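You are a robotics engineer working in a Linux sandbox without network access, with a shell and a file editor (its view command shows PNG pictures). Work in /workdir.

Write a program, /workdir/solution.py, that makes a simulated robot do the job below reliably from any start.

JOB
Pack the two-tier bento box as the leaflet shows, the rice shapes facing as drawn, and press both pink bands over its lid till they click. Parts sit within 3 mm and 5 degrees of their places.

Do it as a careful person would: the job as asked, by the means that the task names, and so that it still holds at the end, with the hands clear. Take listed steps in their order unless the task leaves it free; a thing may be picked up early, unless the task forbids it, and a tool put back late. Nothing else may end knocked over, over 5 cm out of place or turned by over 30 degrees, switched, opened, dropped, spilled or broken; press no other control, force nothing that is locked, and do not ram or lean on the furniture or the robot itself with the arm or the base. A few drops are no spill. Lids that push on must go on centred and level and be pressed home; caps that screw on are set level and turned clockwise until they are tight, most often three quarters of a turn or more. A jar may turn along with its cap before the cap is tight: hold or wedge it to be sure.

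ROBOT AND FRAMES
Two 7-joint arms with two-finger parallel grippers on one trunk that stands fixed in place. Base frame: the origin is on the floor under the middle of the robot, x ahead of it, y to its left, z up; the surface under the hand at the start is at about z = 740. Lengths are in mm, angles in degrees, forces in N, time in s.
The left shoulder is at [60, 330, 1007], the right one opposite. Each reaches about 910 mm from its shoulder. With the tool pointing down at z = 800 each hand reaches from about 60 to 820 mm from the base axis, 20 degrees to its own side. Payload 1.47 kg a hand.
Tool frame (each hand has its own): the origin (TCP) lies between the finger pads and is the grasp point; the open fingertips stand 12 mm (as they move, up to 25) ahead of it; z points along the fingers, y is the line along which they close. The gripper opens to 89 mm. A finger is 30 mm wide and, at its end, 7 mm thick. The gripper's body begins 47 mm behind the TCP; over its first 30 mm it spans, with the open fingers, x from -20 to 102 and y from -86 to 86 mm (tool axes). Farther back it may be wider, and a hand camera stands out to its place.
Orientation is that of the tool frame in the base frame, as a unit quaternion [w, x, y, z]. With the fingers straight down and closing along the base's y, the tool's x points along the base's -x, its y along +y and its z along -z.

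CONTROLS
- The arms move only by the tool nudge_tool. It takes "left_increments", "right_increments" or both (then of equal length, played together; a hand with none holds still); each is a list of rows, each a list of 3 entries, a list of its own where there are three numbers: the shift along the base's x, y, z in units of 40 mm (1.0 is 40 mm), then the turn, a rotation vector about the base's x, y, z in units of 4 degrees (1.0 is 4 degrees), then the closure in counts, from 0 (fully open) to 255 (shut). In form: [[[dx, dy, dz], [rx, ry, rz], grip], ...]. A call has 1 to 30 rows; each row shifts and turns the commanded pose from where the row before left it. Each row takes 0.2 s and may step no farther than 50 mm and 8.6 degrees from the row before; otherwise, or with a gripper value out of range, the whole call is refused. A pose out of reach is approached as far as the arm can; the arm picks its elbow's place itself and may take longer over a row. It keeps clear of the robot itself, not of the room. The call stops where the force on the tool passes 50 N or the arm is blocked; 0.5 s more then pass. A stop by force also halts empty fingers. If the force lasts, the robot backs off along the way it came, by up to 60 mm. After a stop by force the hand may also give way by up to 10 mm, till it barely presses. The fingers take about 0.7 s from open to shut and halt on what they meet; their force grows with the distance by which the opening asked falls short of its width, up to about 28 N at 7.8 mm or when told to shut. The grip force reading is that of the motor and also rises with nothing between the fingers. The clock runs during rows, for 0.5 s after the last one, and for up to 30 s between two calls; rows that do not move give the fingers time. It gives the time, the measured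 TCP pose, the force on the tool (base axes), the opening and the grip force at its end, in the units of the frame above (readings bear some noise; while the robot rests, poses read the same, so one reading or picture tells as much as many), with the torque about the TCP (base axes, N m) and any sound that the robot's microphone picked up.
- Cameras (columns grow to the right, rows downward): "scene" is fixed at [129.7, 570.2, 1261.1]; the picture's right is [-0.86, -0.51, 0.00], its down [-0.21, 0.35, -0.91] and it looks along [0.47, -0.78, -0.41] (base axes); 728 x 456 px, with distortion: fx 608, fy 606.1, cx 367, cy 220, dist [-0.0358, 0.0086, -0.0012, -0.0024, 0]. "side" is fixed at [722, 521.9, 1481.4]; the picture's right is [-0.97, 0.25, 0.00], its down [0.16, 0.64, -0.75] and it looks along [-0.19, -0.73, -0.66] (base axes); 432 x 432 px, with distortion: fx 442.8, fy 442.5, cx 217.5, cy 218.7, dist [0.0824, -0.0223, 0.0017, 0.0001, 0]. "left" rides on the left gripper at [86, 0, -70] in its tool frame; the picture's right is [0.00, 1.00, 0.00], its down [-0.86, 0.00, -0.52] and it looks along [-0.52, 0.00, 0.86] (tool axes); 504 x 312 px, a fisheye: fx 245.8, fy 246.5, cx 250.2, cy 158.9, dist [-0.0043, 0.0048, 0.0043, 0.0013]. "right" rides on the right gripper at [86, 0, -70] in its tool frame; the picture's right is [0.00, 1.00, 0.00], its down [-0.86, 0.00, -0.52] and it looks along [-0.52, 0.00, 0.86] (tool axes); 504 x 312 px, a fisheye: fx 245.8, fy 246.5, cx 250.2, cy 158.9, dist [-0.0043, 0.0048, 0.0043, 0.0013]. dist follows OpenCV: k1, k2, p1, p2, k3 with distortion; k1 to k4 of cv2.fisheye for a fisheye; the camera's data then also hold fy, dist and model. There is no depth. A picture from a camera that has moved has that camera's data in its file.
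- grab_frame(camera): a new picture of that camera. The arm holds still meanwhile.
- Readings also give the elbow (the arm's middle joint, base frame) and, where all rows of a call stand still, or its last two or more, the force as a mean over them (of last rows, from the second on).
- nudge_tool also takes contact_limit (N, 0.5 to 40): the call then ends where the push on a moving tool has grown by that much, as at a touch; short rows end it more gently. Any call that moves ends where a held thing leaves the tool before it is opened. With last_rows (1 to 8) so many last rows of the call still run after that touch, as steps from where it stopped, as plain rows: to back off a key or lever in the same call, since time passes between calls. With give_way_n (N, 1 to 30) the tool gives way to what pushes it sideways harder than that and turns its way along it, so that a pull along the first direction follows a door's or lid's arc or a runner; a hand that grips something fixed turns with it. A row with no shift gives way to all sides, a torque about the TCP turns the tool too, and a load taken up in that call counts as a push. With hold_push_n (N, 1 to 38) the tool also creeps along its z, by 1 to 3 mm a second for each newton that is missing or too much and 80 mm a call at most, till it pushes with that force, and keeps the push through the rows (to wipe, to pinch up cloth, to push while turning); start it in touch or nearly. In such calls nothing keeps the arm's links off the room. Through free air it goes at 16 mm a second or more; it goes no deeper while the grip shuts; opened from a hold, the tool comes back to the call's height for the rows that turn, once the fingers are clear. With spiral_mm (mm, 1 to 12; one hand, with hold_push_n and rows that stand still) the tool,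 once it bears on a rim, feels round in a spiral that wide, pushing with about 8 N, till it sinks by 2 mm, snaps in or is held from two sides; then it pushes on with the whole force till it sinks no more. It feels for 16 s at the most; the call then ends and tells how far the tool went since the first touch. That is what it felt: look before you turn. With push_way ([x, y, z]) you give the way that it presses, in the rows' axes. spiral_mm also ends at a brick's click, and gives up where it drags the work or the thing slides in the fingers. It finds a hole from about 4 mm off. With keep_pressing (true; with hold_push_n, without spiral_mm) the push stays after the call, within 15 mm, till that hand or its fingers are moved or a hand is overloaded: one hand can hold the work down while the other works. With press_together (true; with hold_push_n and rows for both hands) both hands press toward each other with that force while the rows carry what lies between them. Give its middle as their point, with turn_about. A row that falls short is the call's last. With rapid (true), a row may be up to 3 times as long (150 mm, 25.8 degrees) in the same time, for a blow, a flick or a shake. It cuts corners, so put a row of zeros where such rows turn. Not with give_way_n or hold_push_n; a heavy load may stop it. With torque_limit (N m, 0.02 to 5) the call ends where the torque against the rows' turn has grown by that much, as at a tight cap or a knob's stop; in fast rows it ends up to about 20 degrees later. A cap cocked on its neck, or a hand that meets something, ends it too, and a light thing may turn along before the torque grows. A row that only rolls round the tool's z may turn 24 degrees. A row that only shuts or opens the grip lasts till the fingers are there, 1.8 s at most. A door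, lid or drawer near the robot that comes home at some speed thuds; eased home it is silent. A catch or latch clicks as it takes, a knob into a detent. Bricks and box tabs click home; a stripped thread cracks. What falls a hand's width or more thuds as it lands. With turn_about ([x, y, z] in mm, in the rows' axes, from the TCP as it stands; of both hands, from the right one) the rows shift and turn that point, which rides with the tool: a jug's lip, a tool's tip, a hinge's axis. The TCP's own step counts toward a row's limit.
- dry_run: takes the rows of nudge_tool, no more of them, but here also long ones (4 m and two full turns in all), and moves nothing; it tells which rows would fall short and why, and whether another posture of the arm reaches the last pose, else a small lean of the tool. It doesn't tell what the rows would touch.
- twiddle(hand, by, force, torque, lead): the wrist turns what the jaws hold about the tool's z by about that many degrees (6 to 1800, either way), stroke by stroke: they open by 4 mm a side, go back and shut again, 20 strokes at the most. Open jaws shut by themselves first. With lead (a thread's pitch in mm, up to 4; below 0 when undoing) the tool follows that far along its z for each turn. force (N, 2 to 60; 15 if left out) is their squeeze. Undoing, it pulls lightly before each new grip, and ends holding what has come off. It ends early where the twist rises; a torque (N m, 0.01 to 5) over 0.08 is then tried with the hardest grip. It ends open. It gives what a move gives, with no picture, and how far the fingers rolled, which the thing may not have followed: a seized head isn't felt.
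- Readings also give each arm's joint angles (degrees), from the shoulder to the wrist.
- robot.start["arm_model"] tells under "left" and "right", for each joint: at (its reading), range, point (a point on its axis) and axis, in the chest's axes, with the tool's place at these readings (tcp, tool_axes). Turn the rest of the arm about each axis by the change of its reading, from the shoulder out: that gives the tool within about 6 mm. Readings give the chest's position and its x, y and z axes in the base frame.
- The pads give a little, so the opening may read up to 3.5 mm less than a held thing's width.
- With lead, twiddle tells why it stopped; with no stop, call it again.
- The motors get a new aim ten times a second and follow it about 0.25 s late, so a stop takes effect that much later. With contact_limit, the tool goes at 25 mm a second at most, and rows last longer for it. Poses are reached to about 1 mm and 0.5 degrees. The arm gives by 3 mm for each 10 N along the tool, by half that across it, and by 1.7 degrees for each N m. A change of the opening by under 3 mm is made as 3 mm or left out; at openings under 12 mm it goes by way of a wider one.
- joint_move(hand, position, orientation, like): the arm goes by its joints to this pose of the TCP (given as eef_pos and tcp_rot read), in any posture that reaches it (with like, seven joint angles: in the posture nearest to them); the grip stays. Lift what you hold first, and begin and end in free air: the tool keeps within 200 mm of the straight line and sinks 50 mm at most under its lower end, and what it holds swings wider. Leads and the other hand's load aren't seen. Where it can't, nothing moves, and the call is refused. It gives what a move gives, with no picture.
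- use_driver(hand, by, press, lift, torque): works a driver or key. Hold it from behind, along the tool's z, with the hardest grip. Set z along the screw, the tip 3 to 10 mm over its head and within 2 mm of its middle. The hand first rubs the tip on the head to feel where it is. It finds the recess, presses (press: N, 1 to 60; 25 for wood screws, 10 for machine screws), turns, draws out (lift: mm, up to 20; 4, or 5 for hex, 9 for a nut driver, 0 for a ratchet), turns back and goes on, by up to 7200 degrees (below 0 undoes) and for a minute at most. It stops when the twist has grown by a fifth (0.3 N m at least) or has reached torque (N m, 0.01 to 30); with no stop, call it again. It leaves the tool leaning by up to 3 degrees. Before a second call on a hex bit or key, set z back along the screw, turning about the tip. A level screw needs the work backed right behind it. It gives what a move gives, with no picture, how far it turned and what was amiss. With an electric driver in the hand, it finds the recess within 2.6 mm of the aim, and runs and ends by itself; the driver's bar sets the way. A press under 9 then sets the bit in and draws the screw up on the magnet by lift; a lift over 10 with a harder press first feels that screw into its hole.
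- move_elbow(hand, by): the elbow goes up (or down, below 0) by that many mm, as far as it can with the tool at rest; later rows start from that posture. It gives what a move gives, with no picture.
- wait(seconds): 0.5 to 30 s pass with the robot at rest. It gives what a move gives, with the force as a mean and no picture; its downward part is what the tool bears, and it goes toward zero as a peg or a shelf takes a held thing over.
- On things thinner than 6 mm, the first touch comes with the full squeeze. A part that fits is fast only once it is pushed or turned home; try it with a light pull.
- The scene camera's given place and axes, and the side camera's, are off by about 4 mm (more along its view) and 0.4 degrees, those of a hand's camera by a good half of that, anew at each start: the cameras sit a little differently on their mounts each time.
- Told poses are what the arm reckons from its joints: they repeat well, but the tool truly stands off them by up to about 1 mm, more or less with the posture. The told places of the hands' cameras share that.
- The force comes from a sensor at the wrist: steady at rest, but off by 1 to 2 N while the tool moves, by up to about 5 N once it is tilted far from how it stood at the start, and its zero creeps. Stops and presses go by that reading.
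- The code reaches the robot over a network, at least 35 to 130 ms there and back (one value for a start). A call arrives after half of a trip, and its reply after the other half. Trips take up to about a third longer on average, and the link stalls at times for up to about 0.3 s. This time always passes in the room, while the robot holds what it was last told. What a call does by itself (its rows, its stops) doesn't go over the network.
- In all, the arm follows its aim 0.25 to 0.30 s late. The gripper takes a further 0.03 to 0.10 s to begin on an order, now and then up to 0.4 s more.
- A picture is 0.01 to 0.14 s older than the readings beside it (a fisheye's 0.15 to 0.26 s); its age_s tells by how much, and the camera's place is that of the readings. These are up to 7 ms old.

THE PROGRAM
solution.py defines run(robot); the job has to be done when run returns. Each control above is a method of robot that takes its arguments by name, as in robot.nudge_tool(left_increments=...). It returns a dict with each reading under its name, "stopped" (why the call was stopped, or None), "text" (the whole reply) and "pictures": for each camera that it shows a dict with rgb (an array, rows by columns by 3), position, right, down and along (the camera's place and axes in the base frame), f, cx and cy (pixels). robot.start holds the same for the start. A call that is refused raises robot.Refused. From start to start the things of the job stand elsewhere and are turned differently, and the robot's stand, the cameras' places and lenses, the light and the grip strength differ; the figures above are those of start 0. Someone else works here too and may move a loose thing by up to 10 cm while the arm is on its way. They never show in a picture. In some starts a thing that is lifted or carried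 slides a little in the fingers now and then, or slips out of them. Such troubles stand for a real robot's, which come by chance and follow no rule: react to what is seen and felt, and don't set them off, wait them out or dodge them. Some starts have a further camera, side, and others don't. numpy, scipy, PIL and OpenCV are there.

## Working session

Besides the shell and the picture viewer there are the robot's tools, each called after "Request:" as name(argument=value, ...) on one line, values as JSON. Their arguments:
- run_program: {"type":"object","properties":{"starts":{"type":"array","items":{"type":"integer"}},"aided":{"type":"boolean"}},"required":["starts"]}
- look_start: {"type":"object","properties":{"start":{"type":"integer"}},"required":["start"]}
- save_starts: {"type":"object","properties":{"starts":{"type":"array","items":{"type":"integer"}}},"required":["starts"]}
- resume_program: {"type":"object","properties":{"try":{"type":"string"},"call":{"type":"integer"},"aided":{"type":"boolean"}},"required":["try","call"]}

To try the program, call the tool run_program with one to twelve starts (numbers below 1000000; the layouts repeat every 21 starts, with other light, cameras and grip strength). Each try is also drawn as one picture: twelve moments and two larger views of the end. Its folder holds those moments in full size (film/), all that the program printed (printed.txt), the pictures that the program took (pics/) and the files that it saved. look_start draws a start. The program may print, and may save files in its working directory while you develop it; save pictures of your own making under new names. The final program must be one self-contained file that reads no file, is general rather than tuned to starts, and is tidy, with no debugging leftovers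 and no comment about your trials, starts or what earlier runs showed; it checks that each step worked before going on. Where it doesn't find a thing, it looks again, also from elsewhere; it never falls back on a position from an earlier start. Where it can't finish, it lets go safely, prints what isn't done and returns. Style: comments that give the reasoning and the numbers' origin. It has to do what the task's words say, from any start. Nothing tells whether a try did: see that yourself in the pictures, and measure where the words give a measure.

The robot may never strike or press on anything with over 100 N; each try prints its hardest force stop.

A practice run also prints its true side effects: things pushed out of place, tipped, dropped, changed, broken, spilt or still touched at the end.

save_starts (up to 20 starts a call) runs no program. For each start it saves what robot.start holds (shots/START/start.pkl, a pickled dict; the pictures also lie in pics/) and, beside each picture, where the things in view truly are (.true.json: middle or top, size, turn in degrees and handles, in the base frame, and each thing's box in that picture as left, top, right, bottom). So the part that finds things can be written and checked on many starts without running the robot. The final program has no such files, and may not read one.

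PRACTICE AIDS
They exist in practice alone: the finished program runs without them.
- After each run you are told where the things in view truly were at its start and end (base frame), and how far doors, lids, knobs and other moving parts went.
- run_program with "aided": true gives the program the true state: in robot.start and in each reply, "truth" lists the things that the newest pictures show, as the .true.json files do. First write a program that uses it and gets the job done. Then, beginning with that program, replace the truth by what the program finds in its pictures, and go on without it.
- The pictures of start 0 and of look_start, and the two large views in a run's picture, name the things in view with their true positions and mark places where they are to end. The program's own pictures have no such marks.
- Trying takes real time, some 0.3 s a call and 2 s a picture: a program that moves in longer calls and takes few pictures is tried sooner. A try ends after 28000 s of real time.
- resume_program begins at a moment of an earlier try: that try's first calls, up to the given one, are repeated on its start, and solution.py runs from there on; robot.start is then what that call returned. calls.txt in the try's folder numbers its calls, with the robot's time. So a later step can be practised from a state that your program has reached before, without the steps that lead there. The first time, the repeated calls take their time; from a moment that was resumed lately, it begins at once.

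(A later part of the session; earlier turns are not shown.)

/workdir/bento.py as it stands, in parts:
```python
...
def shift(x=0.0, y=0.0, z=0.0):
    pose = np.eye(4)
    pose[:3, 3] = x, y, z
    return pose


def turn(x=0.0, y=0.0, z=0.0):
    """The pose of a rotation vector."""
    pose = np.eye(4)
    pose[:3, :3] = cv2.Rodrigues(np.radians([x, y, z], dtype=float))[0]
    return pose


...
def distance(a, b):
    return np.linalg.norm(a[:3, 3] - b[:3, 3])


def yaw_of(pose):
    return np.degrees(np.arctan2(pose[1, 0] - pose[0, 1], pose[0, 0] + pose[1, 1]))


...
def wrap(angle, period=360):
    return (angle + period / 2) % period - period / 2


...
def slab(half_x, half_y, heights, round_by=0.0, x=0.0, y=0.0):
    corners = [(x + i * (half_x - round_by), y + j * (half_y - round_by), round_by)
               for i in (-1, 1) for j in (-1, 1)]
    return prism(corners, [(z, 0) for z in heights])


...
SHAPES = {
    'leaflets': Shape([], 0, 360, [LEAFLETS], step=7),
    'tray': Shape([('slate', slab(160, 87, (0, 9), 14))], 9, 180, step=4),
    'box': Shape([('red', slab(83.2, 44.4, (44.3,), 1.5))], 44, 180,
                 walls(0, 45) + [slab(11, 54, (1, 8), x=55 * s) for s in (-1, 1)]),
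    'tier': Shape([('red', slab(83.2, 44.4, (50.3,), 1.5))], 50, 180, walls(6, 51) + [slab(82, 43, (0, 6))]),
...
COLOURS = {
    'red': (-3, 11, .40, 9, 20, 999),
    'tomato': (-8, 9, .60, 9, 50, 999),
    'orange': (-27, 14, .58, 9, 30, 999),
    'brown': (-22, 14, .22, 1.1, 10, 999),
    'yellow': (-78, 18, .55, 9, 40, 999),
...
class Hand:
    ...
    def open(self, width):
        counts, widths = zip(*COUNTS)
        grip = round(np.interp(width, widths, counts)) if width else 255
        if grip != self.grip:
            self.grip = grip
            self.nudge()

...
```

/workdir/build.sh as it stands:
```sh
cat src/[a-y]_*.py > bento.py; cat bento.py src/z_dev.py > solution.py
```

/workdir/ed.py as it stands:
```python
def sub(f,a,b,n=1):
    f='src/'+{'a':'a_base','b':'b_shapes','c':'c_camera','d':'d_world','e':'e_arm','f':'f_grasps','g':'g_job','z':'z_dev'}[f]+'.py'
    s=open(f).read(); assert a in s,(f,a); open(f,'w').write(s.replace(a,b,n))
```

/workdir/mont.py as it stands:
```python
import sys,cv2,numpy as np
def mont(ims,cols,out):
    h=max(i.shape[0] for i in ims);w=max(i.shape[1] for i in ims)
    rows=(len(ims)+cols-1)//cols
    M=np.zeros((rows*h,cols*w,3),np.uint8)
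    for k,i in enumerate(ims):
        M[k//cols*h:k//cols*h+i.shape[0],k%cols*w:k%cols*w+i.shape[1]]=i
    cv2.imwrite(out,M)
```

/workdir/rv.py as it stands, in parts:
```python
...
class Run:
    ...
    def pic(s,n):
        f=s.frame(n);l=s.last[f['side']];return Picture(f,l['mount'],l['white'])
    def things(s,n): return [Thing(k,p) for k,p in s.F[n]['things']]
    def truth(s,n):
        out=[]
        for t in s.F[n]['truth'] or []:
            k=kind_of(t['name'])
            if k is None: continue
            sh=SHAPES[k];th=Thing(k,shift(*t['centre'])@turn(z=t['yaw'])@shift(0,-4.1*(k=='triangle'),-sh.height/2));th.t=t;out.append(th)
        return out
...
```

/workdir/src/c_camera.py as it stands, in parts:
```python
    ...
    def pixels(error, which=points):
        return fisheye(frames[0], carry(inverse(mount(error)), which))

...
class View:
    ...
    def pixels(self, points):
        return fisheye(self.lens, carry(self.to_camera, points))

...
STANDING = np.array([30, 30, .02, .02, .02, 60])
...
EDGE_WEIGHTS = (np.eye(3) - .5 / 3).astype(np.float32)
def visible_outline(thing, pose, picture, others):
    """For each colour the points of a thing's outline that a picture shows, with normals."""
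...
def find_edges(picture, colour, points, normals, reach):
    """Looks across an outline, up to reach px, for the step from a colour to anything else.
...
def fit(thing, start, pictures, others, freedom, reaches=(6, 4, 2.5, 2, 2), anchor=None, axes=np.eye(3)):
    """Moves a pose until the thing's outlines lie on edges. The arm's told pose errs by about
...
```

Request:
run_program(starts=[12,0], aided=true)

```text
start 12: the program ran to its end; ended at 589 s after 451 calls; force stops 0; side effects: none; picture: runs/027_start12/film.png
truly, at the start (base frame, mm): bento box middle [464.0, 36.0, 762.0], turned -180.0 degrees; upper bento tier middle [789.0, 164.0, 766.0], turned 175.0 degrees; bento lid middle [801.0, -148.0, 760.0], turned -91.0 degrees; green divider middle [620.0, 145.0, 764.0], turned -90.0 degrees; green divider middle [620.0, 105.0, 764.0], turned -90.0 degrees; green divider middle [620.0, 65.0, 764.0], turned -90.0 degrees; green divider middle [620.0, 25.0, 764.0], turned -90.0 degrees; heart onigiri middle [561.0, -265.0, 762.0], turned -113.0 degrees; heart onigiri middle [707.0, -218.0, 753.0], turned 57.0 degrees; triangle onigiri middle [605.0, -377.0, 762.0], turned 109.0 degrees; orange food cup middle [641.0, -74.0, 750.0], turned 65.0 degrees; omelette roll middle [678.0, -147.0, 753.0], turned -118.0 degrees; orange food cup middle [652.0, -454.0, 755.0], turned -92.0 degrees; omelette roll middle [506.0, -441.0, 758.0], turned -163.0 degrees; cherry tomato middle [744.0, -416.0, 761.0], turned -71.0 degrees; meatball middle [460.0, -312.0, 752.0], turned 158.0 degrees
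truly, at the end (base frame, mm): bento box middle [343.0, -31.0, 762.0], turned 89.0 degrees; upper bento tier middle [343.0, -31.0, 804.0], turned 89.0 degrees; bento lid middle [801.0, -148.0, 760.0], turned -91.0 degrees; green divider middle [344.0, -3.0, 805.0], turned -91.0 degrees; green divider middle [343.0, -59.0, 805.0], turned -90.0 degrees; green divider middle [343.0, -59.0, 760.0], turned -91.0 degrees; green divider middle [343.0, -2.0, 760.0], turned -91.0 degrees; heart onigiri middle [340.0, 25.0, 757.0], turned -89.0 degrees; heart onigiri middle [339.0, -88.0, 757.0], turned -91.0 degrees; triangle onigiri middle [342.0, -33.0, 757.0], turned 149.0 degrees; orange food cup middle [323.0, -89.0, 799.0], turned 51.0 degrees; omelette roll middle [678.0, -147.0, 753.0], turned -118.0 degrees; orange food cup middle [652.0, -454.0, 755.0], turned -92.0 degrees; omelette roll middle [506.0, -441.0, 758.0], turned -163.0 degrees; cherry tomato middle [744.0, -416.0, 761.0], turned -71.0 degrees; meatball middle [460.0, -312.0, 752.0], turned 158.0 degrees
CRASH    raise Setback(f'no hand can take the {thing.kind}')
<run_path>.Setback: no hand can take the cup

end 589s calls 451 pics 78 real 483

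start 0: the program ran to its end; ended at 539 s after 392 calls; force stops 0; side effects: none; picture: runs/027_start0/film.png
truly, at the start (base frame, mm): bento box middle [670.0, -225.0, 763.0], turned -90.0 degrees; upper bento tier middle [762.0, 23.0, 766.0], turned 99.0 degrees; bento lid middle [794.0, -211.0, 760.0], turned -90.0 degrees; green divider middle [504.0, 0.0, 764.0], turned -82.0 degrees; green divider middle [509.0, -39.0, 764.0], turned -82.0 degrees; green divider middle [515.0, -79.0, 764.0], turned -82.0 degrees; green divider middle [520.0, -119.0, 764.0], turned -82.0 degrees; heart onigiri middle [647.0, -405.0, 762.0], turned 13.0 degrees; heart onigiri middle [379.0, -505.0, 753.0], turned -75.0 degrees; triangle onigiri middle [527.0, -314.0, 753.0], turned -70.0 degrees; orange food cup middle [371.0, -341.0, 750.0], turned 97.0 degrees; omelette roll middle [649.0, -483.0, 762.0], turned -76.0 degrees; orange food cup middle [752.0, -361.0, 759.0], turned -114.0 degrees; omelette roll middle [536.0, -462.0, 762.0], turned -120.0 degrees; cherry tomato middle [447.0, -453.0, 752.0], turned -81.0 degrees; meatball middle [743.0, -566.0, 752.0], turned -60.0 degrees
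truly, at the end (base frame, mm): bento box middle [342.0, -32.0, 762.0], turned -91.0 degrees; upper bento tier middle [342.0, -33.0, 805.0], turned 90.0 degrees; bento lid middle [794.0, -211.0, 760.0], turned -90.0 degrees; green divider middle [342.0, -3.0, 760.0], turned -91.0 degrees; green divider middle [342.0, -61.0, 760.0], turned -91.0 degrees; green divider middle [343.0, -62.0, 805.0], turned -90.0 degrees; green divider middle [520.0, -119.0, 764.0], turned -82.0 degrees; heart onigiri middle [338.0, -91.0, 757.0], turned -92.0 degrees; heart onigiri middle [342.0, 22.0, 757.0], turned -90.0 degrees; triangle onigiri middle [345.0, -35.0, 757.0], turned -90.0 degrees; orange food cup middle [371.0, -341.0, 750.0], turned 97.0 degrees; omelette roll middle [649.0, -483.0, 762.0], turned -76.0 degrees; orange food cup middle [752.0, -361.0, 759.0], turned -114.0 degrees; omelette roll middle [536.0, -462.0, 762.0], turned -120.0 degrees; cherry tomato middle [447.0, -453.0, 752.0], turned -81.0 degrees; meatball middle [743.0, -566.0, 752.0], turned -60.0 degrees
CRASH aise Setback(f'no hand can take the {thing.kind}')
<run_path>.Setback: no hand can take the divider

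end 539s calls 392 pics 73 real 427
```

```bash
cd /workdir && sed -n '/== heart/,$p' runs/027_start12/log.txt | grep -v "locate\|== \|^ \|Trace" | cut -c1-165 | cut -d' ' -f3- | head -75
```

```text
p29  take right 560.7,-264.9,782.9 y66.5 t0.0 (54, 40.7, 38.5, 47)
p30   hover 560.7,-265.6,748.3 y-113.3 t0.0 m0.52 e0.68 n82 | true [561.0, -265.0, 762.0] y-113.0 t0 err [-0.3 -0.6 -0.6] dy-0.3
p30   grip 39.3 5.0 [0.  0.2 0.6]
p30    .. nudge_tool stopped in row 3 (right hand): the held thing left the tool; the commanded pose is now the measured one  [([560.6, -265.3, 792.6], [0.
p30  SETBACK the right hand did not get there (stopped in row 3 (right ha m0.52 e0.68 n82
p31  SETBACK the heart has slipped out m0.06 e0.12 n44
p33  ASIDE heart
p33  take right 573.0,-246.4,776.7 y112.2 t12.9 (54, 39.9, 37.7, 47)
p34   hover 567.4,-258.4,745.4 y-117.7 t27.3 m0.62 e0.72 n77 | true [567.0, -252.0, 758.0] y-120.0 t26 err [-0.4 -0.4 -1. ] dy2.3
p34   grip 39.3 3.9 [0.1 0.5 0.4]
p35   load  m0.29 e0.49 n42 d [-0.6 -0.  -0.4] -1.6 39.3 4.1 | true [400.0, -230.0, 785.0] y1.0 t2 err [ 0.  -1.  -0.8] dy-1.0
p35   release 400.0,-230.9,740.6 y0.1 t0.0 [ 0.2 -0.2 -0.2]
p37  take right 399.9,-230.3,773.9 y-179.3 t0.0 (54, 40.7, 38.5, 47)
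p38   hover 399.8,-230.1,739.2 y0.8 t0.0 m0.47 e0.61 n82 | true [400.0, -230.0, 753.0] y0.0 t0 err [-0.2 -0.1 -0.7] dy0.8
p38   grip 39.6 3.9 [-0.1 -0.2  0. ]
p39   load  m0.57 e0.74 n45 d [-0.7  0.1  0.8] -1.6 39.6 3.4 | true [392.0, -11.0, 847.0] y-91.0 t0 err [-0.1 -0.1 -0.8] dy-0.1
p39   stack  339.7,-32.1,740.0 y-88.8 t0.0 m0.30 e0.46 n39 | true [341.0, -31.0, 763.0] y90.0 t0 err [-1.3 -1.1 -0.5] dy1.2
p39   release 338.9,25.0,744.9 y-89.0 t0.0 [ 0.   0.2 -0.3]
p40   stack  342.0,-30.9,740.0 y-90.3 t0.0 m0.26 e0.63 n31 | true [341.0, -31.0, 762.0] y90.0 t0 err [1.  0.1 0.5] dy-0.3
p40   RESULT heart 1.6,-3.7,0.0 y1.5 t0.0 m0.44 e0.62 n72 true [ 1.  -3.2] y-179.0 t0 z744.0
p42  take right 612.7,-377.8,782.8 y-130.6 t0.0 (55, 41.6, 39.4, 48)
p43   hover 608.7,-374.8,748.5 y-10.8 t0.0 m0.43 e0.59 n72 | true [605.0, -377.0, 762.0] y109.0 t0 err [ 3.7  2.2 -0.3] dy0.2
p43   grip 40.5 2.7 [ 0.1 -0.1  0.4]
p44   load  m0.11 e0.35 n43 d [-0.7  0.   0.9] 0.9 40.5 2.4 | true [290.0, -34.0, 816.0] y150.0 t0 err [2.4 3.1 0.1] dy-0.4
p44   stack  341.4,-29.9,740.0 y-90.5 t0.0 m0.40 e0.68 n40 | true [341.0, -31.0, 762.0] y90.0 t0 err [0.4 1.1 0.5] dy-0.5
p44   release 341.3,-29.5,745.3 y29.6 t0.1 [0.  0.1 0.3]
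p45   stack  341.5,-30.3,740.0 y-90.5 t0.0 m0.28 e0.61 n32 | true [341.0, -31.0, 762.0] y90.0 t0 err [0.5 0.7 0.5] dy-0.5
p45   RESULT triangle -0.9,-0.1,0.0 y119.4 t0.0 m0.43 e0.62 n62 true [-1.5  1.1] y59.0 t0 z744.0
p47  take right 707.3,-217.3,773.9 y-122.9 t0.0 (54, 40.7, 38.5, 47)
p48   hover 707.3,-216.9,739.7 y57.4 t0.0 m0.41 e0.56 n82 | true [707.0, -218.0, 753.0] y57.0 t0 err [ 0.3  1.1 -0.2] dy0.4
p48   grip 39.6 3.2 [ 0.3 -0.2  0.5]
p49   load  m0.45 e0.64 n45 d [-0.7  0.1  1. ] -1.3 39.6 3.5 | true [391.0, -87.0, 816.0] y-90.0 t0 err [-0.1 -0.6 -0.5] dy-0.3
p49   stack  338.6,-32.0,740.0 y-91.0 t0.0 m0.24 e0.46 n34 | true [341.0, -31.0, 762.0] y90.0 t0 err [-2.4 -1.   0.5] dy-1.0
p49   release 337.4,-88.8,745.0 y-90.8 t0.1 [ 0.2  0.  -0.1]
p50   stack  341.3,-31.7,740.0 y-90.6 t0.0 m0.34 e0.61 n31 | true [341.0, -31.0, 762.0] y90.0 t0 err [ 0.3 -0.7  0.5] dy-0.6
p50   RESULT heart -1.1,-3.4,0.0 y-0.1 t0.0 m0.46 e0.69 n72 true [ 0.  -3.4] y-181.0 t0 z744.0
p52  take left 704.5,172.7,800.6 y-95.4 t0.0 (22, 4, 0, 14)
p53   hover 789.5,165.9,740.9 y174.7 t0.0 m0.52 e0.67 n52 | true [789.0, 164.0, 766.0] y175.0 t0 err [0.5 1.9 0.4] dy-0.3
p53   grip 4.1 25.6 [-0.7 -0.2 -0.1]
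p54   load SLID m0.35 e0.51 n38 d [-2.7 -0.   3.3] -0.9 4.1 25.6 | true [305.0, -31.0, 826.0] y89.0 t1 err [-1.4 -0.  -0.8] dy0.4
p54   stack  342.0,-29.9,740.0 y-90.6 t0.0 m0.42 e0.58 n30 | true [341.0, -31.0, 762.0] y90.0 t0 err [1.  1.1 0.5] dy-0.6
p54   release 342.0,-30.4,777.7 y89.3 t0.3 [-1.1  0.4  2.6]
p55   stack  344.8,-31.6,779.0 y89.5 t0.0 m0.37 e0.62 n57 | true [343.0, -30.0, 805.0] y89.0 t0 err [ 1.8 -1.6 -0.5] dy0.5
p57  take left 620.5,105.7,794.6 y-179.9 t0.0 (20, 4, 0, 12)
p58   hover 620.5,105.2,747.3 y90.1 t0.0 m0.59 e0.77 n48 | true [620.0, 105.0, 764.0] y-90.0 t0 err [ 0.5  0.2 -0.2] dy0.1
p58   grip 4.1 26.2 [-0.8 -0.1 -0.1]
p59   load  m0.28 e0.65 n15 d [-1.2  0.  -0.5] 0.6 4.1 25.5 | true [345.0, -59.0, 866.0] y-91.0 t0 err [ 0.6 -0.4 -1.4] dy0.5
p59   stack  344.1,-31.2,779.0 y90.0 t0.0 m0.53 e0.68 n49 | true [343.0, -30.0, 805.0] y89.0 t0 err [ 1.1 -1.2 -0.5] dy1.0
p59    .. nudge_tool stopped in row 13 (left hand): touch  [([344.7, -59.4, 835.2], [-0.8, 0.0, 0.3])]
p59   release 344.4,-59.4,788.1 y90.0 t0.0 [-0.8  0.   0.3]
p60   stack  345.3,-31.7,779.0 y89.7 t0.0 m0.41 e0.64 n54 | true [344.0, -31.0, 805.0] y89.0 t0 err [ 1.3 -0.7 -0.5] dy0.7
p60   RESULT divider 0.7,0.2,0.0 y0.3 t0.0 m0.77 e0.93 n48 true [ 0.3 -0.2] y-179.0 t0 z789.0
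p62  take left 620.7,145.7,794.6 y-179.8 t0.0 (20, 4, 0, 12)
p63   hover 620.8,145.3,747.1 y90.1 t0.0 m0.59 e0.78 n37 | true [620.0, 145.0, 764.0] y-90.0 t0 err [ 0.8  0.3 -0.4] dy0.1
p63   grip 4.1 26.1 [-1.2  0.   0.3]
p64   load  m0.28 e0.65 n15 d [-1.7  0.  -0.6] 0.7 4.1 26.1 | true [344.0, -3.0, 866.0] y-90.0 t0 err [ 1.1 -0.1 -1.4] dy-0.3
p64   stack  345.1,-30.6,779.0 y89.9 t0.0 m0.47 e0.63 n50 | true [344.0, -31.0, 805.0] y89.0 t0 err [ 1.1  0.4 -0.5] dy0.9
p64   release 345.4,-2.4,788.0 y89.7 t0.3 [-1.1  0.1  2.4]
p65   stack  345.3,-31.6,779.0 y89.6 t0.0 m0.43 e0.69 n55 | true [344.0, -31.0, 805.0] y90.0 t0 err [ 1.3 -0.6 -0.5] dy-0.4
p65   RESULT divider 1.0,1.0,0.0 y-0.0 t0.0 m0.75 e0.90 n47 true [0.7 0.2] y-180.0 t0 z789.0
p67  take left 640.1,-69.9,782.8 y105.0 t40.0 (14, 21.5, 24, 14)
p68   hover 641.8,-74.9,738.4 y-0.0 t0.0 m0.44 e0.85 n15 | true [641.0, -74.0, 750.0] y65.0 t0 err [ 0.8 -0.9 -1.6]
p68   grip 24.0 0.1 [-0.9  0.2  1. ]
p69   load  m0.30 e0.67 n23 d [-0.4  0.   1.1] 1.0 23.6 0.1 | true [324.0, -18.0, 860.0] y51.0 t0 err [ 0.7 -0.1 -2.2]
p69   stack  344.9,-32.2,779.0 y89.5 t0.0 m0.34 e0.62 n34 | true [344.0, -31.0, 805.0] y90.0 t0 err [ 0.9 -1.2 -0.5] dy-0.5
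p69   release 323.0,-89.3,790.3 y-15.4 t0.3 [-0.4  0.1  0.2]
p70   stack  342.6,-32.5,779.0 y88.8 t0.0 m0.48 e0.73 n38 | true [343.0, -31.0, 804.0] y89.0 t0 err [-0.4 -1.5  0.5] dy-0.2
p70   RESULT cup -0.5,-2.9,-0.0 y-105.0 t0.0 m0.42 e0.47 n62 true [-1.4 -2.7] y-38.0 t0 z789.0
p72  ASIDE cup
p72  SETBACK no hand can take the cup m0.29 e0.38 n120
p74  ASIDE cup
p74  SETBACK no hand can take the cup m0.30 e0.39 n120
p76  ASIDE cup
p76  SETBACK no hand can take the cup m0.29 e0.39 n120
p78  ASIDE cup
```

```bash
cd /workdir && sed -n '/== heart/,$p' runs/027_start0/log.txt | grep "RESULT\|SETB\|ASIDE\|load\|take" | cut -c1-165 | cut -d' ' -f3- | head -30
```

```text
p29  ASIDE heart
p29  take right 377.7,-500.9,773.0 y-75.0 t15.0 (54, 40.7, 38.5, 47)
p29  SETBACK the right arm has no free way m0.23 e0.29 n142
p31  ASIDE heart
p31  take right 387.4,-504.2,773.1 y-125.1 t15.0 (54, 39.9, 37.7, 47)
p33   load  m0.34 e0.49 n42 d [-1.   0.   1.1] 0.2 39.1 4.7 | true [360.0, -232.0, 784.0] y-91.0 t0 err [ 0.2 -0.7  0.5] dy0.9
p35  take right 359.4,-233.4,773.9 y89.8 t0.0 (54, 40.7, 38.5, 47)
p36  SETBACK the right hand did not get there (stopped in row 3 (right ha m0.36 e0.51 n81
p37   load SLID m0.18 e0.30 n48 d [-2.   0.   8.5] 2.0 39.1 2.8 | true [360.0, -231.0, 773.0] y-91.0 t0 err [-0.6 -0.7  0.7] dy0.9
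p38   load SLID m0.44 e0.59 n49 d [-1.4  0.   2.4] -4.4 39.1 2.6 | true [394.0, 25.0, 846.0] y-92.0 t2 err [-0.2  0.4 -2.2] dy1.2
p39   RESULT heart 4.0,-1.2,-0.0 y0.4 t0.0 m0.46 e0.65 n67 true [3.  0.6] y1.0 t0 z744.0
p41  take right 526.8,-314.9,773.8 y109.9 t0.0 (55, 41.6, 39.4, 48)
p43   load SLID m0.38 e0.61 n41 d [-2.  -0.1  1.1] -1.1 40.1 4.9 | true [396.0, -30.0, 818.0] y-91.0 t0 err [-3.8  1.  -2.4] dy0.6
p44   RESULT triangle 1.5,-0.3,-0.0 y-119.0 t0.0 m0.31 e0.53 n65 true [ 3.  -0.1] y1.0 t0 z744.0
p46  take right 647.6,-405.9,782.9 y-166.7 t0.0 (54, 40.7, 38.5, 47)
p47  SETBACK the heart has moved m0.00 e0.00 n82
p52  take right 554.9,-411.6,782.9 y-155.3 t0.0 (54, 40.7, 38.5, 47)
p54   load  m0.37 e0.57 n44 d [-0.   0.1  0.9] -1.4 40.1 2.7 | true [392.0, -91.0, 817.0] y-91.0 t1 err [-0.6 -0.  -0.9] dy0.5
p55   RESULT heart 1.5,-3.6,0.0 y-0.5 t0.0 m0.35 e0.63 n72 true [ 2.  -2.7] y-1.0 t0 z744.0
p57  take left 715.9,20.8,799.8 y99.9 t15.0 (22, 4, 0, 14)
p59   load  m0.52 e0.82 n26 d [-0.1  0.2 -0.3] -0.0 4.1 26.1 | true [391.0, -32.0, 828.0] y90.0 t0 err [-0.4 -1.   0.5] dy-0.2
p62  take left 514.1,-81.0,794.6 y-172.4 t0.0 (20, 4, 0, 12)
p64   load  m0.44 e0.85 n15 d [-1.2 -0.1 -0.4] 0.1 4.1 25.7 | true [341.0, -62.0, 867.0] y-90.0 t0 err [-0.1 -0.3 -2.3] dy-0.3
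p65   RESULT divider 0.0,-0.2,-0.0 y-0.1 t0.0 m0.76 e0.93 n48 true [-0.7 -1.2] y-180.0 t0 z789.0
p67  ASIDE divider
p67  SETBACK no hand can take the divider m0.68 e0.77 n76
p69  ASIDE divider
p69  SETBACK no hand can take the divider m0.67 e0.76 n76
p71  ASIDE divider
p71  SETBACK no hand can take the divider m0.68 e0.78 n77
```

```bash
cd /workdir && python - <<'E'
from rv import *
R=Run('027_12');ims=[]
for n,kind in ((39,'box'),(49,'box'),(54,'box'),(69,'tier')):
    p=R.pic(n);T=R.things(n);b=[t for t in T if t.kind==kind][0]
    r=fit(b,b.pose,[p],T,STANDING,(8,5,3,2,2),anchor=p);b.pose=r.pose
    im=cv2.resize((255*(np.clip(p.rgb,0,255)/255)**.7).astype(np.uint8)[:,:,::-1],None,fx=2,fy=2,interpolation=cv2.INTER_CUBIC)
    for c,pts,nn in visible_outline(b,b.pose,p,[o for o in T if o is not b and o.kind not in('leaflets','tray')]):
        off,sc,q,ct=find_edges(p,c,pts,nn,3)
        for u,qq in zip((p.pixels(pts)+.5)*2-.5,q): cv2.circle(im,tuple(np.round(u).astype(int)),2,(255,255,0) if qq>.3 else (0,255,255),-1)
    ims.append(im[:560,130:880])
mont(ims,2,'v/a.png')
E
```

```text
(no output)
```

View /workdir/v/a.png

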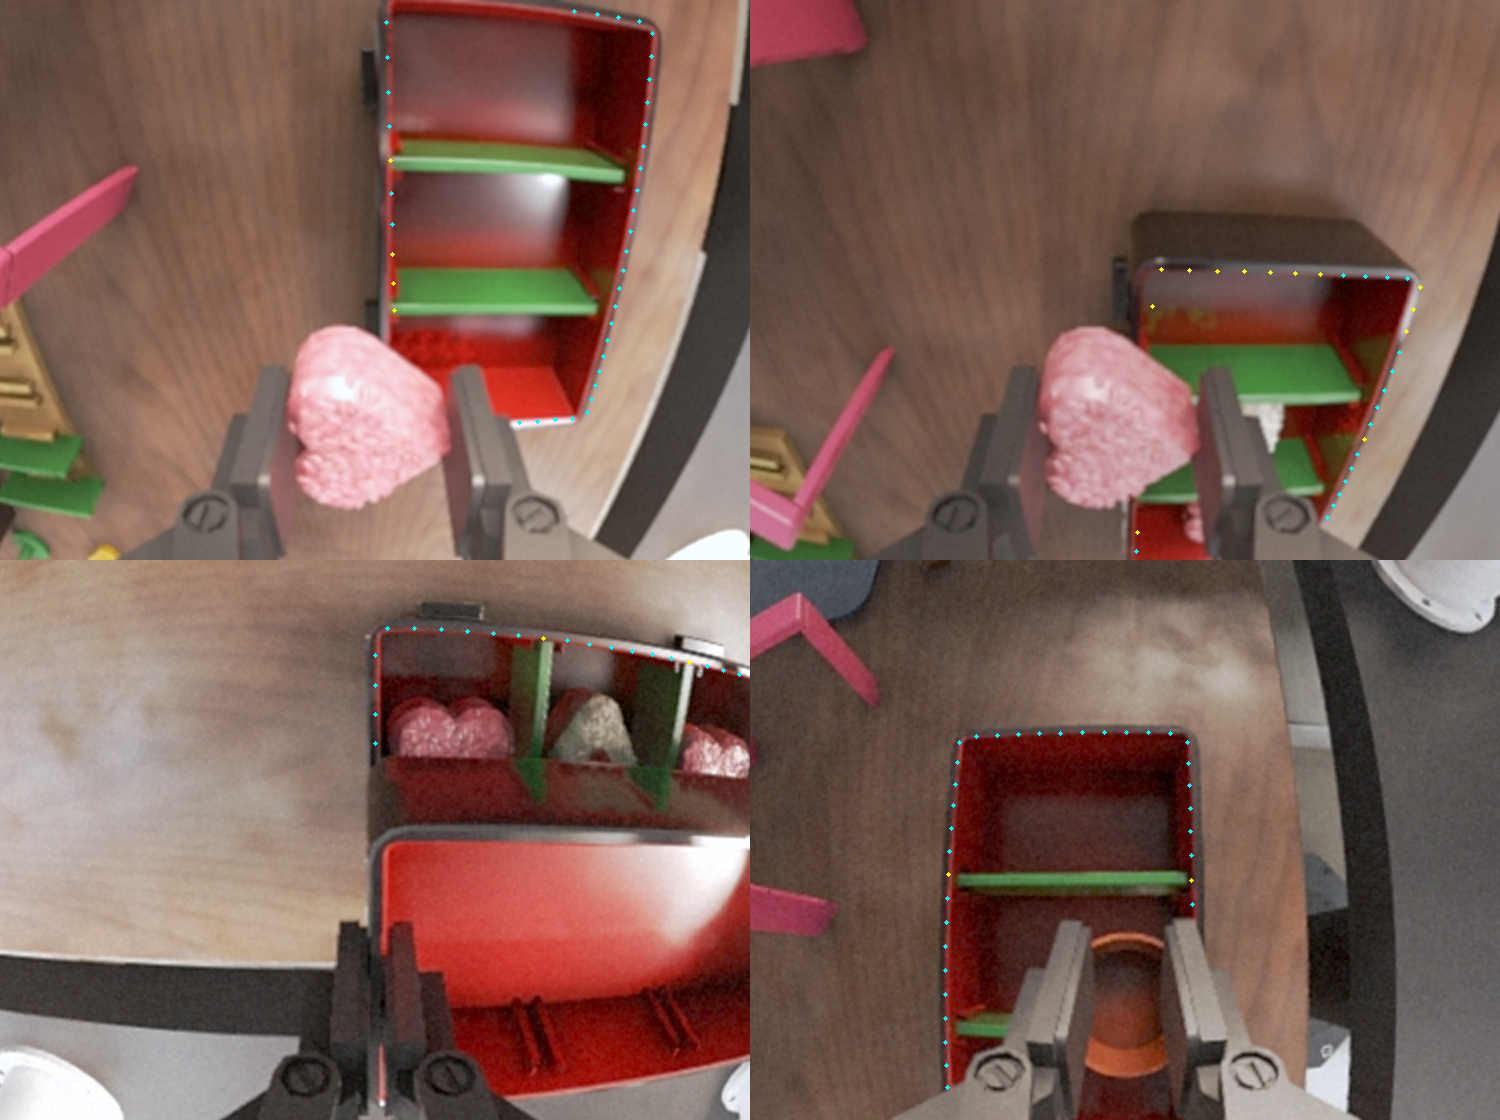

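```bash
cd /workdir && cat > rim.py <<'E'
from rv import *
import bento,re
def cases(runs):
    out=[]
    for name in runs:
        R=Run(name)
        for l in open(R.d+'/log.txt'):
            m=re.match(r'\d+s c\d+ p(\d+)\s+stack\s+([-\d.]+),([-\d.]+),([-\d.]+) y([-\d.]+)',l)
            if not m: continue
            n=int(m[1]);z=float(m[4]);kind='box' if z<750 else 'tier' if z<790 else None
            if not kind: continue
            T=R.things(n);b=[t for t in T if t.kind==kind][0];tr=[t for t in R.truth(n) if t.kind==kind]
            if not tr: continue
            st=shift(*tr[0].pose[:2,3],740 if kind=='box' else 779)@turn(z=tr[0].t['yaw'])
            p=R.pic(n);loaded=any(distance(t.pose,p.tool)<110 and t.pose[2,3]>795 for t in T if t.kind!='leaflets')
            out.append((name+R.F[n]['side'][0],n,p,T,b,st,loaded))
    return out
if __name__=='__main__':
    C=cases(['025','026_0','026_12','027_0','027_12']);print(len(C))
    COLOURS['lacquer']=(0,999,-1,.27,-99,999)
    def model(inner,outer):
        for k,rim,foot in(('box',45,0),('tier',51,6)):
            L=[]
            if inner: L.append(('red',slab(inner[0],inner[1],(rim+inner[2],),inner[3])))
            if outer: L.append(('lacquer',slab(outer[0],outer[1],(foot,rim+outer[2]),outer[3])))
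            SHAPES[k].looks=L
    def sizes(p,T,b,pose):
        o=[]
        for c,pts,nn in visible_outline(b,pose,p,[t for t in T if t is not b and t.kind not in('leaflets','tray')]):
            off,sc,q,ct=find_edges(p,c,pts,nn,3);l=nn@pose[:3,:3];top=pts[:,2]>pose[2,3]+30
            for ax in(0,1):
                v=[np.average((off/sc)[k],weights=q[k]) for s in(-1,1) if (k:=(l[:,ax]*s>.6)&top&(q>.15)).sum()>=3]
                o.append(np.mean(v) if len(v)==2 else np.nan)
        return o
    for inner,outer in(((83.2,44.4,-.7,1.5),None),((84,45,0,3),None),(None,(87,48,-.5,6)),((84,45,0,3),(87,48,-.5,6)),((83.5,44.6,0,3),(87,48,-.5,6))):
        model(inner,outer);E=[];S=[]
        for name,n,p,T,b,st,loaded in C:
            r=fit(b,st,[p],T,STANDING,(8,5,3,2,2),p);E.append([*(r.pose-st)[:2,3],wrap(yaw_of(r.pose)-yaw_of(st)),r.merit,loaded]);S.append((sizes(p,T,b,r.pose)+[np.nan]*4)[:4])
        E=np.array(E);N=np.array([c[0] for c in C])
        for k in set(N): E[N==k,:2]-=np.median(E[N==k,:2],0)
        np.set_printoptions(precision=2)
        print(inner,outer,'rms free',np.sqrt((E[E[:,4]==0,:3]**2).mean(0)),'loaded',np.sqrt((E[E[:,4]==1,:3]**2).mean(0)),'max',np.abs(E[:,:2]).max().round(1),'merit',E[:,3].min().round(2),E[:,3].mean().round(2),'size',np.nanmedian(S,0),np.nanstd(S,0))
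E
OMP_NUM_THREADS=1 python rim.py 2>&1 | grep -v Warn | grep -v "nanm\|nanv\|var ="
```

```text
55
(83.2, 44.4, -0.7, 1.5) None rms free [0.75 0.87 0.54] loaded [0.93 1.06 0.82] max 3.0 merit 0.16 0.37 size [-0.1   0.52   nan   nan] [0.39 0.22  nan  nan]
(84, 45, 0, 3) None rms free [0.56 1.06 0.54] loaded [0.69 1.1  0.71] max 3.7 merit 0.24 0.47 size [-0.33 -0.06   nan   nan] [0.34 0.21  nan  nan]
None (87, 48, -0.5, 6) rms free [0.66 1.29 0.57] loaded [1.69 0.89 1.15] max 5.1 merit 0.0 0.04 size [-0.31 -0.15   nan   nan] [0.29 0.2   nan  nan]
(84, 45, 0, 3) (87, 48, -0.5, 6) rms free [0.54 1.01 0.54] loaded [0.58 0.84 0.65] max 3.7 merit 0.04 0.2 size [-0.54 -0.06 -0.35 -0.15] [0.37 0.19 0.33 0.22]
(83.5, 44.6, 0, 3) (87, 48, -0.5, 6) rms free [0.54 0.88 0.48] loaded [0.61 1.04 0.69] max 3.0 merit 0.02 0.19 size [-0.42  0.28 -0.39 -0.16] [0.44 0.21 0.3  0.22]
```

```bash
cd /workdir && cat > t.py <<'E'
from rim import *
C=cases(['025','026_0','026_12','027_0','027_12'])
for k,rim in(('box',45),('tier',51)): SHAPES[k].looks=[('red',slab(83.7,44.9,(rim,),3))]
ims=[]
for name,n,p,T,b,st,loaded in C:
    r=fit(b,st,[p],T,STANDING,(8,5,3,2,2),p);e=(r.pose-st)[:2,3]
    print(name,n,int(loaded),e,f'{wrap(yaw_of(r.pose)-yaw_of(st)):.1f}',(p.eye-st[:3,3]).round(),end=' | ')
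    if np.abs(e).max()>1.9:
        b.pose=r.pose;im=cv2.resize((255*(np.clip(p.rgb,0,255)/255)**.7).astype(np.uint8)[:,:,::-1],None,fx=1.5,fy=1.5,interpolation=cv2.INTER_CUBIC)
        for c,pts,nn in visible_outline(b,b.pose,p,[o for o in T if o is not b and o.kind not in('leaflets','tray')]):
            off,sc,q,ct=find_edges(p,c,pts,nn,3)
            for u,qq in zip((p.pixels(pts)+.5)*1.5-.5,q): cv2.circle(im,tuple(np.round(u).astype(int)),1,(255,255,0) if qq>.3 else (0,255,255),-1)
        cv2.putText(im,f'{name} {n}',(130,14),0,.5,(0,255,255),1);ims.append(im[:430,120:640])
mont(ims[:6],3,'v/a.png')
E
OMP_NUM_THREADS=1 python t.py
```

```text
025r 18 0 [-0.2 -1.7] -0.3 [  1.   2. 246.] | 025r 23 1 [1.  1.1] -0.2 [ 88.  28. 186.] | 025r 24 0 [ 0.5 -0.7] 0.5 [ -1.  27. 198.] | 025r 29 1 [ 0.4 -2.6] 0.5 [ 89. -28. 185.] | 025r 30 0 [ 0.  -0.1] 0.1 [ -2. -29. 198.] | 025r 35 1 [-0.4 -1. ] 0.1 [-57. -62. 202.] | 025r 36 0 [ 0.1 -0.1] 0.5 [ -1.  56. 178.] | 025r 41 1 [-0.7  0.4] 0.2 [  6.  87. 203.] | 025r 42 0 [-0.5  1. ] 0.1 [ -1.  45. 173.] | 026_0r 17 0 [1.3 1. ] 0.8 [ -2.  -1. 242.] | 026_0r 21 1 [0.2 0.1] 0.8 [ 88.  27. 178.] | 026_0r 22 0 [1.5 0.2] 0.6 [ -2.  28. 194.] | 026_0r 26 1 [-0.4 -0.6] 0.8 [ 86. -29. 179.] | 026_0r 27 0 [ 1.6 -0.6] 0.4 [ -2. -30. 193.] | 026_0r 37 1 [ 0.9 -0.8] 0.5 [-51. -65. 196.] | 026_0l 38 0 [0.8 0. ] 0.3 [  3.  55. 168.] | 026_12r 17 0 [ 0.1 -2.4] 0.1 [  0.   1. 246.] | 026_12r 21 1 [ 0.7 -0.3] -0.1 [ 88.  26. 182.] | 026_12r 22 0 [ 0.9 -0.6] -0.2 [  1.  27. 197.] | 026_12r 26 1 [ 0.8 -3.2] -0.3 [ 89. -29. 183.] | 026_12r 27 0 [0.6 0.4] 0.3 [  1. -28. 198.] | 027_0r 17 0 [1.8 0.5] 1.0 [ -1.  -1. 242.] | 027_0r 21 1 [ 1.  -0.1] 0.5 [ 87.  26. 180.] | 027_0r 22 0 [ 2.2 -0.5] 0.9 [ -1.  28. 194.] | 027_0r 26 1 [ 0.6 -0.9] 1.2 [ 87. -32.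 179.] | 027_0r 27 0 [ 1.8 -0.2] 0.7 [ -1. -28. 194.] | 027_0r 38 1 [ 1.5 -3.8] 1.0 [ 50. -34. 202.] | 027_0l 39 0 [0.7 0.4] 0.6 [  3.  54. 168.] | 027_0r 43 1 [ 0.2 -1.3] 1.4 [ 53. -84. 167.] | 027_0r 44 0 [ 1.1 -0.6] 1.0 [ 19. -39. 166.] | 027_0r 54 1 [ 0.4 -0.8] 1.2 [  48. -144.  166.] | 027_0r 55 0 [-0.6 -0.3] 1.1 [ -2. -59. 172.] | 027_0l 59 1 [ 0.5 -0.7] 0.4 [  3. -59. 208.] | 027_0l 60 0 [ 0.3 -1. ] 0.5 [ -1.  -2. 251.] | 027_0l 64 1 [ 0.3 -0.5] 0.7 [ 85. -32. 181.] | 027_0l 65 0 [0.4 0. ] -0.4 [  1. -29. 196.] | 027_12r 17 0 [-0.4 -1.7] 0.2 [ -0.   0. 246.] | 027_12r 21 1 [0.5 0.8] -0.0 [ 87.  28. 183.] | 027_12r 22 0 [1.4 0.6] -0.2 [  1.  28. 198.] | 027_12r 26 1 [ 1.1 -2.1] -0.4 [ 89. -27. 183.] | 027_12r 27 0 [ 0.4 -0.3] -0.5 [  1. -29. 198.] | 027_12r 39 1 [-0.6 -0.7] 0.4 [ 49. -68. 200.] | 027_12r 40 0 [ 0.1 -0.6] -0.5 [ -2.  55. 176.] | 027_12r 44 1 [-0.6  0.7] -0.5 [-44.  88. 170.] | 027_12r 45 0 [-0.3  1.9] -0.5 [  0.  45. 170.] | 027_12r 49 1 [-1.3 -1. ] -1.2 [  49. -145.  170.] | 027_12r 50 0 [ 0.3 -0.1] -0.6 [ -3. -58. 176.] | 027_12l 54 1 [0.5 0.6] -0.6 [ 51.  86. 195.] | 027_12l 55 0 [ 0.9 -2.3] 0.4 [ -2.   2. 258.] | 027_12l 59 1 [ 0.9 -0.2] 0.9 [ 88. -29. 188.] | 027_12l 60 0 [ 0.9 -0.3] 0.3 [ -1. -27. 202.] | 027_12l 64 1 [ 0.6 -0.3] 0.8 [ 86.  28. 188.] | 027_12l 65 0 [ 0.5 -1.1] -0.3 [  0.  30. 202.] | 027_12l 69 1 [ 0.3 -0.3] -0.2 [-17.  -2. 222.] | 027_12l 70 0 [ 0.2 -1. ] -0.1 [-39. -94. 167.] | 
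```

View /workdir/v/a.png

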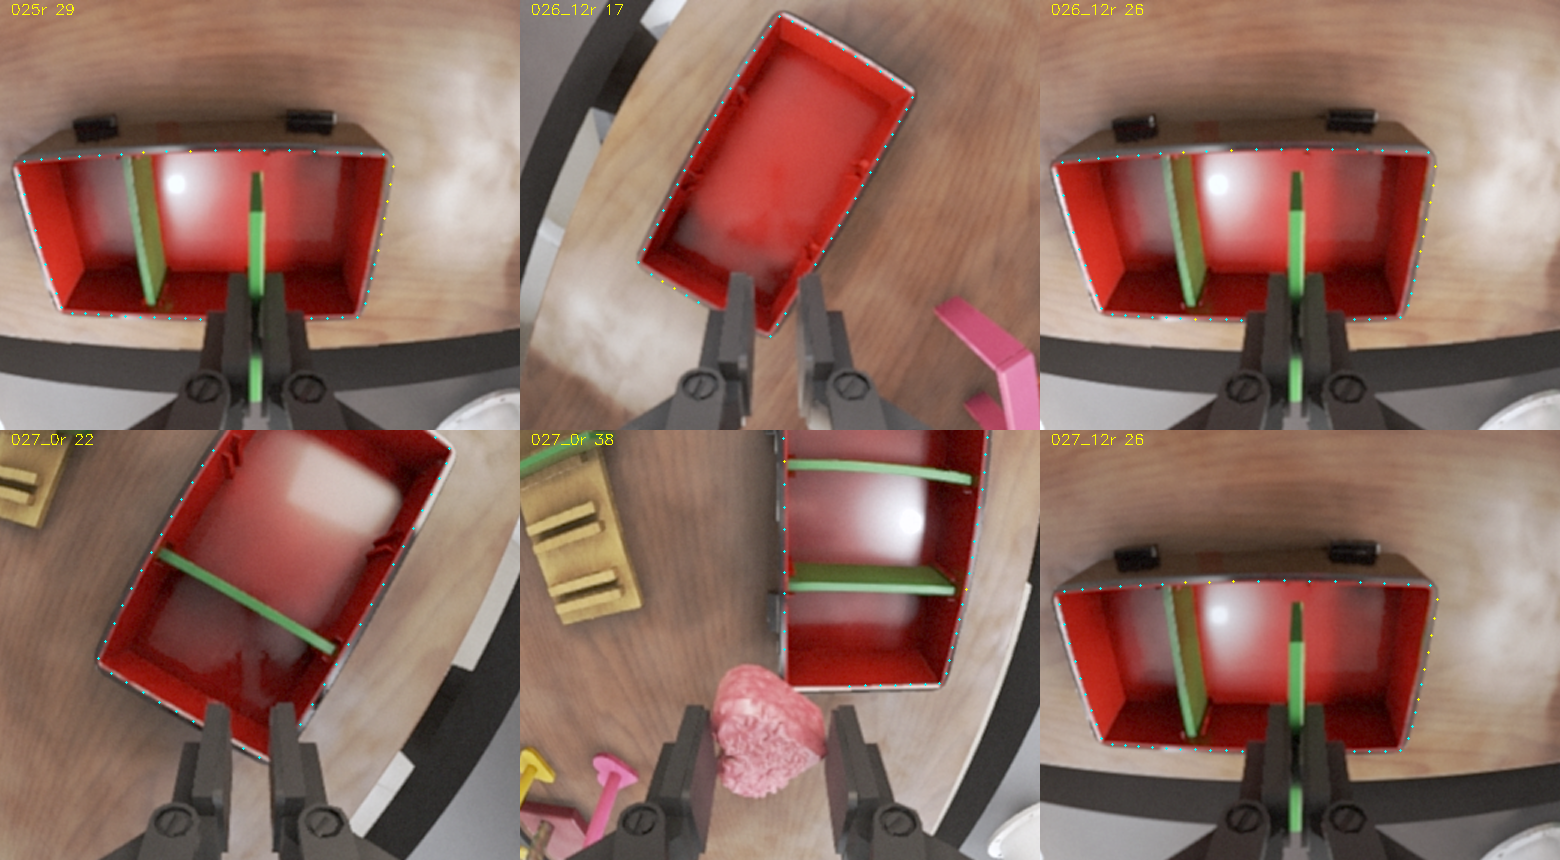

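```bash
cd /workdir && python - <<'E'
from ed import sub
sub('c',"""    rise = 2 * np.linalg.norm(rise @ EDGE_WEIGHTS, axis=2)[:, 6:-6]
""","""    # Highlights on the black rims outshine the lining's edge, so there only a fall in red counts.
    rise = np.maximum(rise @ (-1, .5, .5), 0) if colour == 'red' else np.linalg.norm(rise @ EDGE_WEIGHTS, axis=2)
    rise = 2 * rise[:, 6:-6]
""")
E
sh build.sh; cat > t.py <<'E'
from rim import *
C=cases(['025','026_0','026_12','027_0','027_12'])
np.set_printoptions(precision=2)
for inner in ((83,44,0),(83.5,44.5,0),(84,45,0),(83.5,44.5,-.5),(83.5,44.5,.5)):
    for k,rim in(('box',45),('tier',51)): SHAPES[k].looks=[('red',slab(inner[0],inner[1],(rim+inner[2],),3))]
    E=[];S=[]
    for name,n,p,T,b,st,loaded in C:
        r=fit(b,st,[p],T,STANDING,(8,5,3,2,2),p);E.append([*(r.pose-st)[:2,3],wrap(yaw_of(r.pose)-yaw_of(st)),r.merit,loaded])
        o=[]
        for c,pts,nn in visible_outline(b,r.pose,p,[t for t in T if t is not b and t.kind not in('leaflets','tray')]):
            off,sc,q,ct=find_edges(p,c,pts,nn,3);l=nn@r.pose[:3,:3]
            for ax in(0,1):
                v=[np.average((off/sc)[k],weights=q[k]) for s in(-1,1) if (k:=(l[:,ax]*s>.6)&(q>.15)).sum()>=3]
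                o.append(np.mean(v) if len(v)==2 else np.nan)
        S.append(o)
    E=np.array(E);N=np.array([c[0] for c in C])
    for k in set(N): E[N==k,:2]-=np.median(E[N==k,:2],0)
    print(inner,'rms free',np.sqrt((E[E[:,4]==0,:3]**2).mean(0)),'loaded',np.sqrt((E[E[:,4]==1,:3]**2).mean(0)),'max',np.abs(E[:,:2]).max().round(1),'merit',E[:,3].min().round(2),E[:,3].mean().round(2),'size',np.nanmedian(S,0),np.nanstd(S,0),[(C[i][0],C[i][1],E[i,:2].round(1)) for i in np.argsort(-np.abs(E[:,:2]).max(1))[:3]])
E
OMP_NUM_THREADS=1 python t.py
```

```text
(83, 44, 0) rms free [0.92 0.82 0.61] loaded [1.   1.14 0.77] max 2.4 merit 0.12 0.34 size [0.   0.67] [0.31 0.14] [('027_12l', 70, array([-2.4, -0.8])), ('027_12l', 54, array([0.5, 2.2])), ('027_12r', 26, array([ 2.2, -0.1]))]
(83.5, 44.5, 0) rms free [0.61 0.7  0.48] loaded [0.69 1.15 0.65] max 2.5 merit 0.21 0.43 size [-0.42  0.34] [0.32 0.13] [('027_0r', 38, array([ 0.2, -2.5])), ('027_12r', 45, array([-0.4,  2. ])), ('025r', 23, array([1.5, 2. ]))]
(84, 45, 0) rms free [0.52 0.95 0.52] loaded [0.57 1.42 0.61] max 3.4 merit 0.28 0.5 size [-0.79 -0.08] [0.29 0.11] [('027_0r', 38, array([ 0.5, -3.4])), ('025r', 23, array([1.3, 2.9])), ('027_12r', 45, array([-0.6,  2.7]))]
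(83.5, 44.5, -0.5) rms free [0.64 0.63 0.51] loaded [0.67 1.   0.68] max 2.0 merit 0.18 0.4 size [-0.24  0.46] [0.35 0.13] [('027_0r', 38, array([ 0.2, -2. ])), ('025r', 23, array([1.4, 1.9])), ('027_0r', 55, array([-1.7,  0.5]))]
(83.5, 44.5, 0.5) rms free [0.59 0.86 0.48] loaded [0.78 1.24 0.63] max 3.1 merit 0.25 0.45 size [-0.61  0.2 ] [0.29 0.13] [('027_0r', 38, array([ 0.1, -3.1])), ('027_12r', 45, array([-0.5,  2.6])), ('025r', 23, array([1.7, 2.3]))]
```

```bash
cd /workdir && sed -i 's/^for inner in .*/for inner in ((83,44.85,0),(82.6,44.85,0),(82.8,44.7,-.5),(83.2,45,-1),(83.2,45,-2)):/' t.py && OMP_NUM_THREADS=1 python t.py
```

```text
(83, 44.85, 0) rms free [0.56 0.76 0.53] loaded [0.58 1.17 0.61] max 2.1 merit 0.26 0.51 size [-0.    0.05] [0.33 0.12] [('027_12l', 54, array([0.1, 2.1])), ('027_0l', 39, array([0.2, 1.9])), ('027_0r', 38, array([ 0.4, -1.9]))]
(82.6, 44.85, 0) rms free [0.56 0.96 0.53] loaded [0.58 1.31 0.61] max 2.8 merit 0.25 0.5 size [0.32 0.07] [0.31 0.12] [('027_12l', 54, array([0.1, 2.8])), ('027_0l', 39, array([0.2, 2.6])), ('027_12r', 44, array([-1. ,  2.1]))]
(82.8, 44.7, -0.5) rms free [0.57 0.93 0.51] loaded [0.57 1.16 0.64] max 2.6 merit 0.21 0.43 size [0.35 0.33] [0.32 0.11] [('027_0l', 39, array([0.5, 2.6])), ('027_12l', 54, array([0.3, 2.5])), ('027_12r', 22, array([1., 2.]))]
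(83.2, 45, -1) rms free [0.53 0.72 0.52] loaded [0.54 0.94 0.62] max 2.1 merit 0.22 0.47 size [0.17 0.22] [0.33 0.11] [('027_0l', 39, array([0.6, 2.1])), ('027_12l', 54, array([0.3, 2. ])), ('027_12r', 44, array([-0.6,  1.5]))]
(83.2, 45, -2) rms free [0.64 0.98 0.51] loaded [0.73 0.84 0.64] max 2.7 merit 0.16 0.36 size [0.57 0.46] [0.25 0.12] [('027_0l', 39, array([1.2, 2.7])), ('027_12l', 54, array([0. , 2.1])), ('026_0r', 26, array([-2.1, -0.3]))]
```

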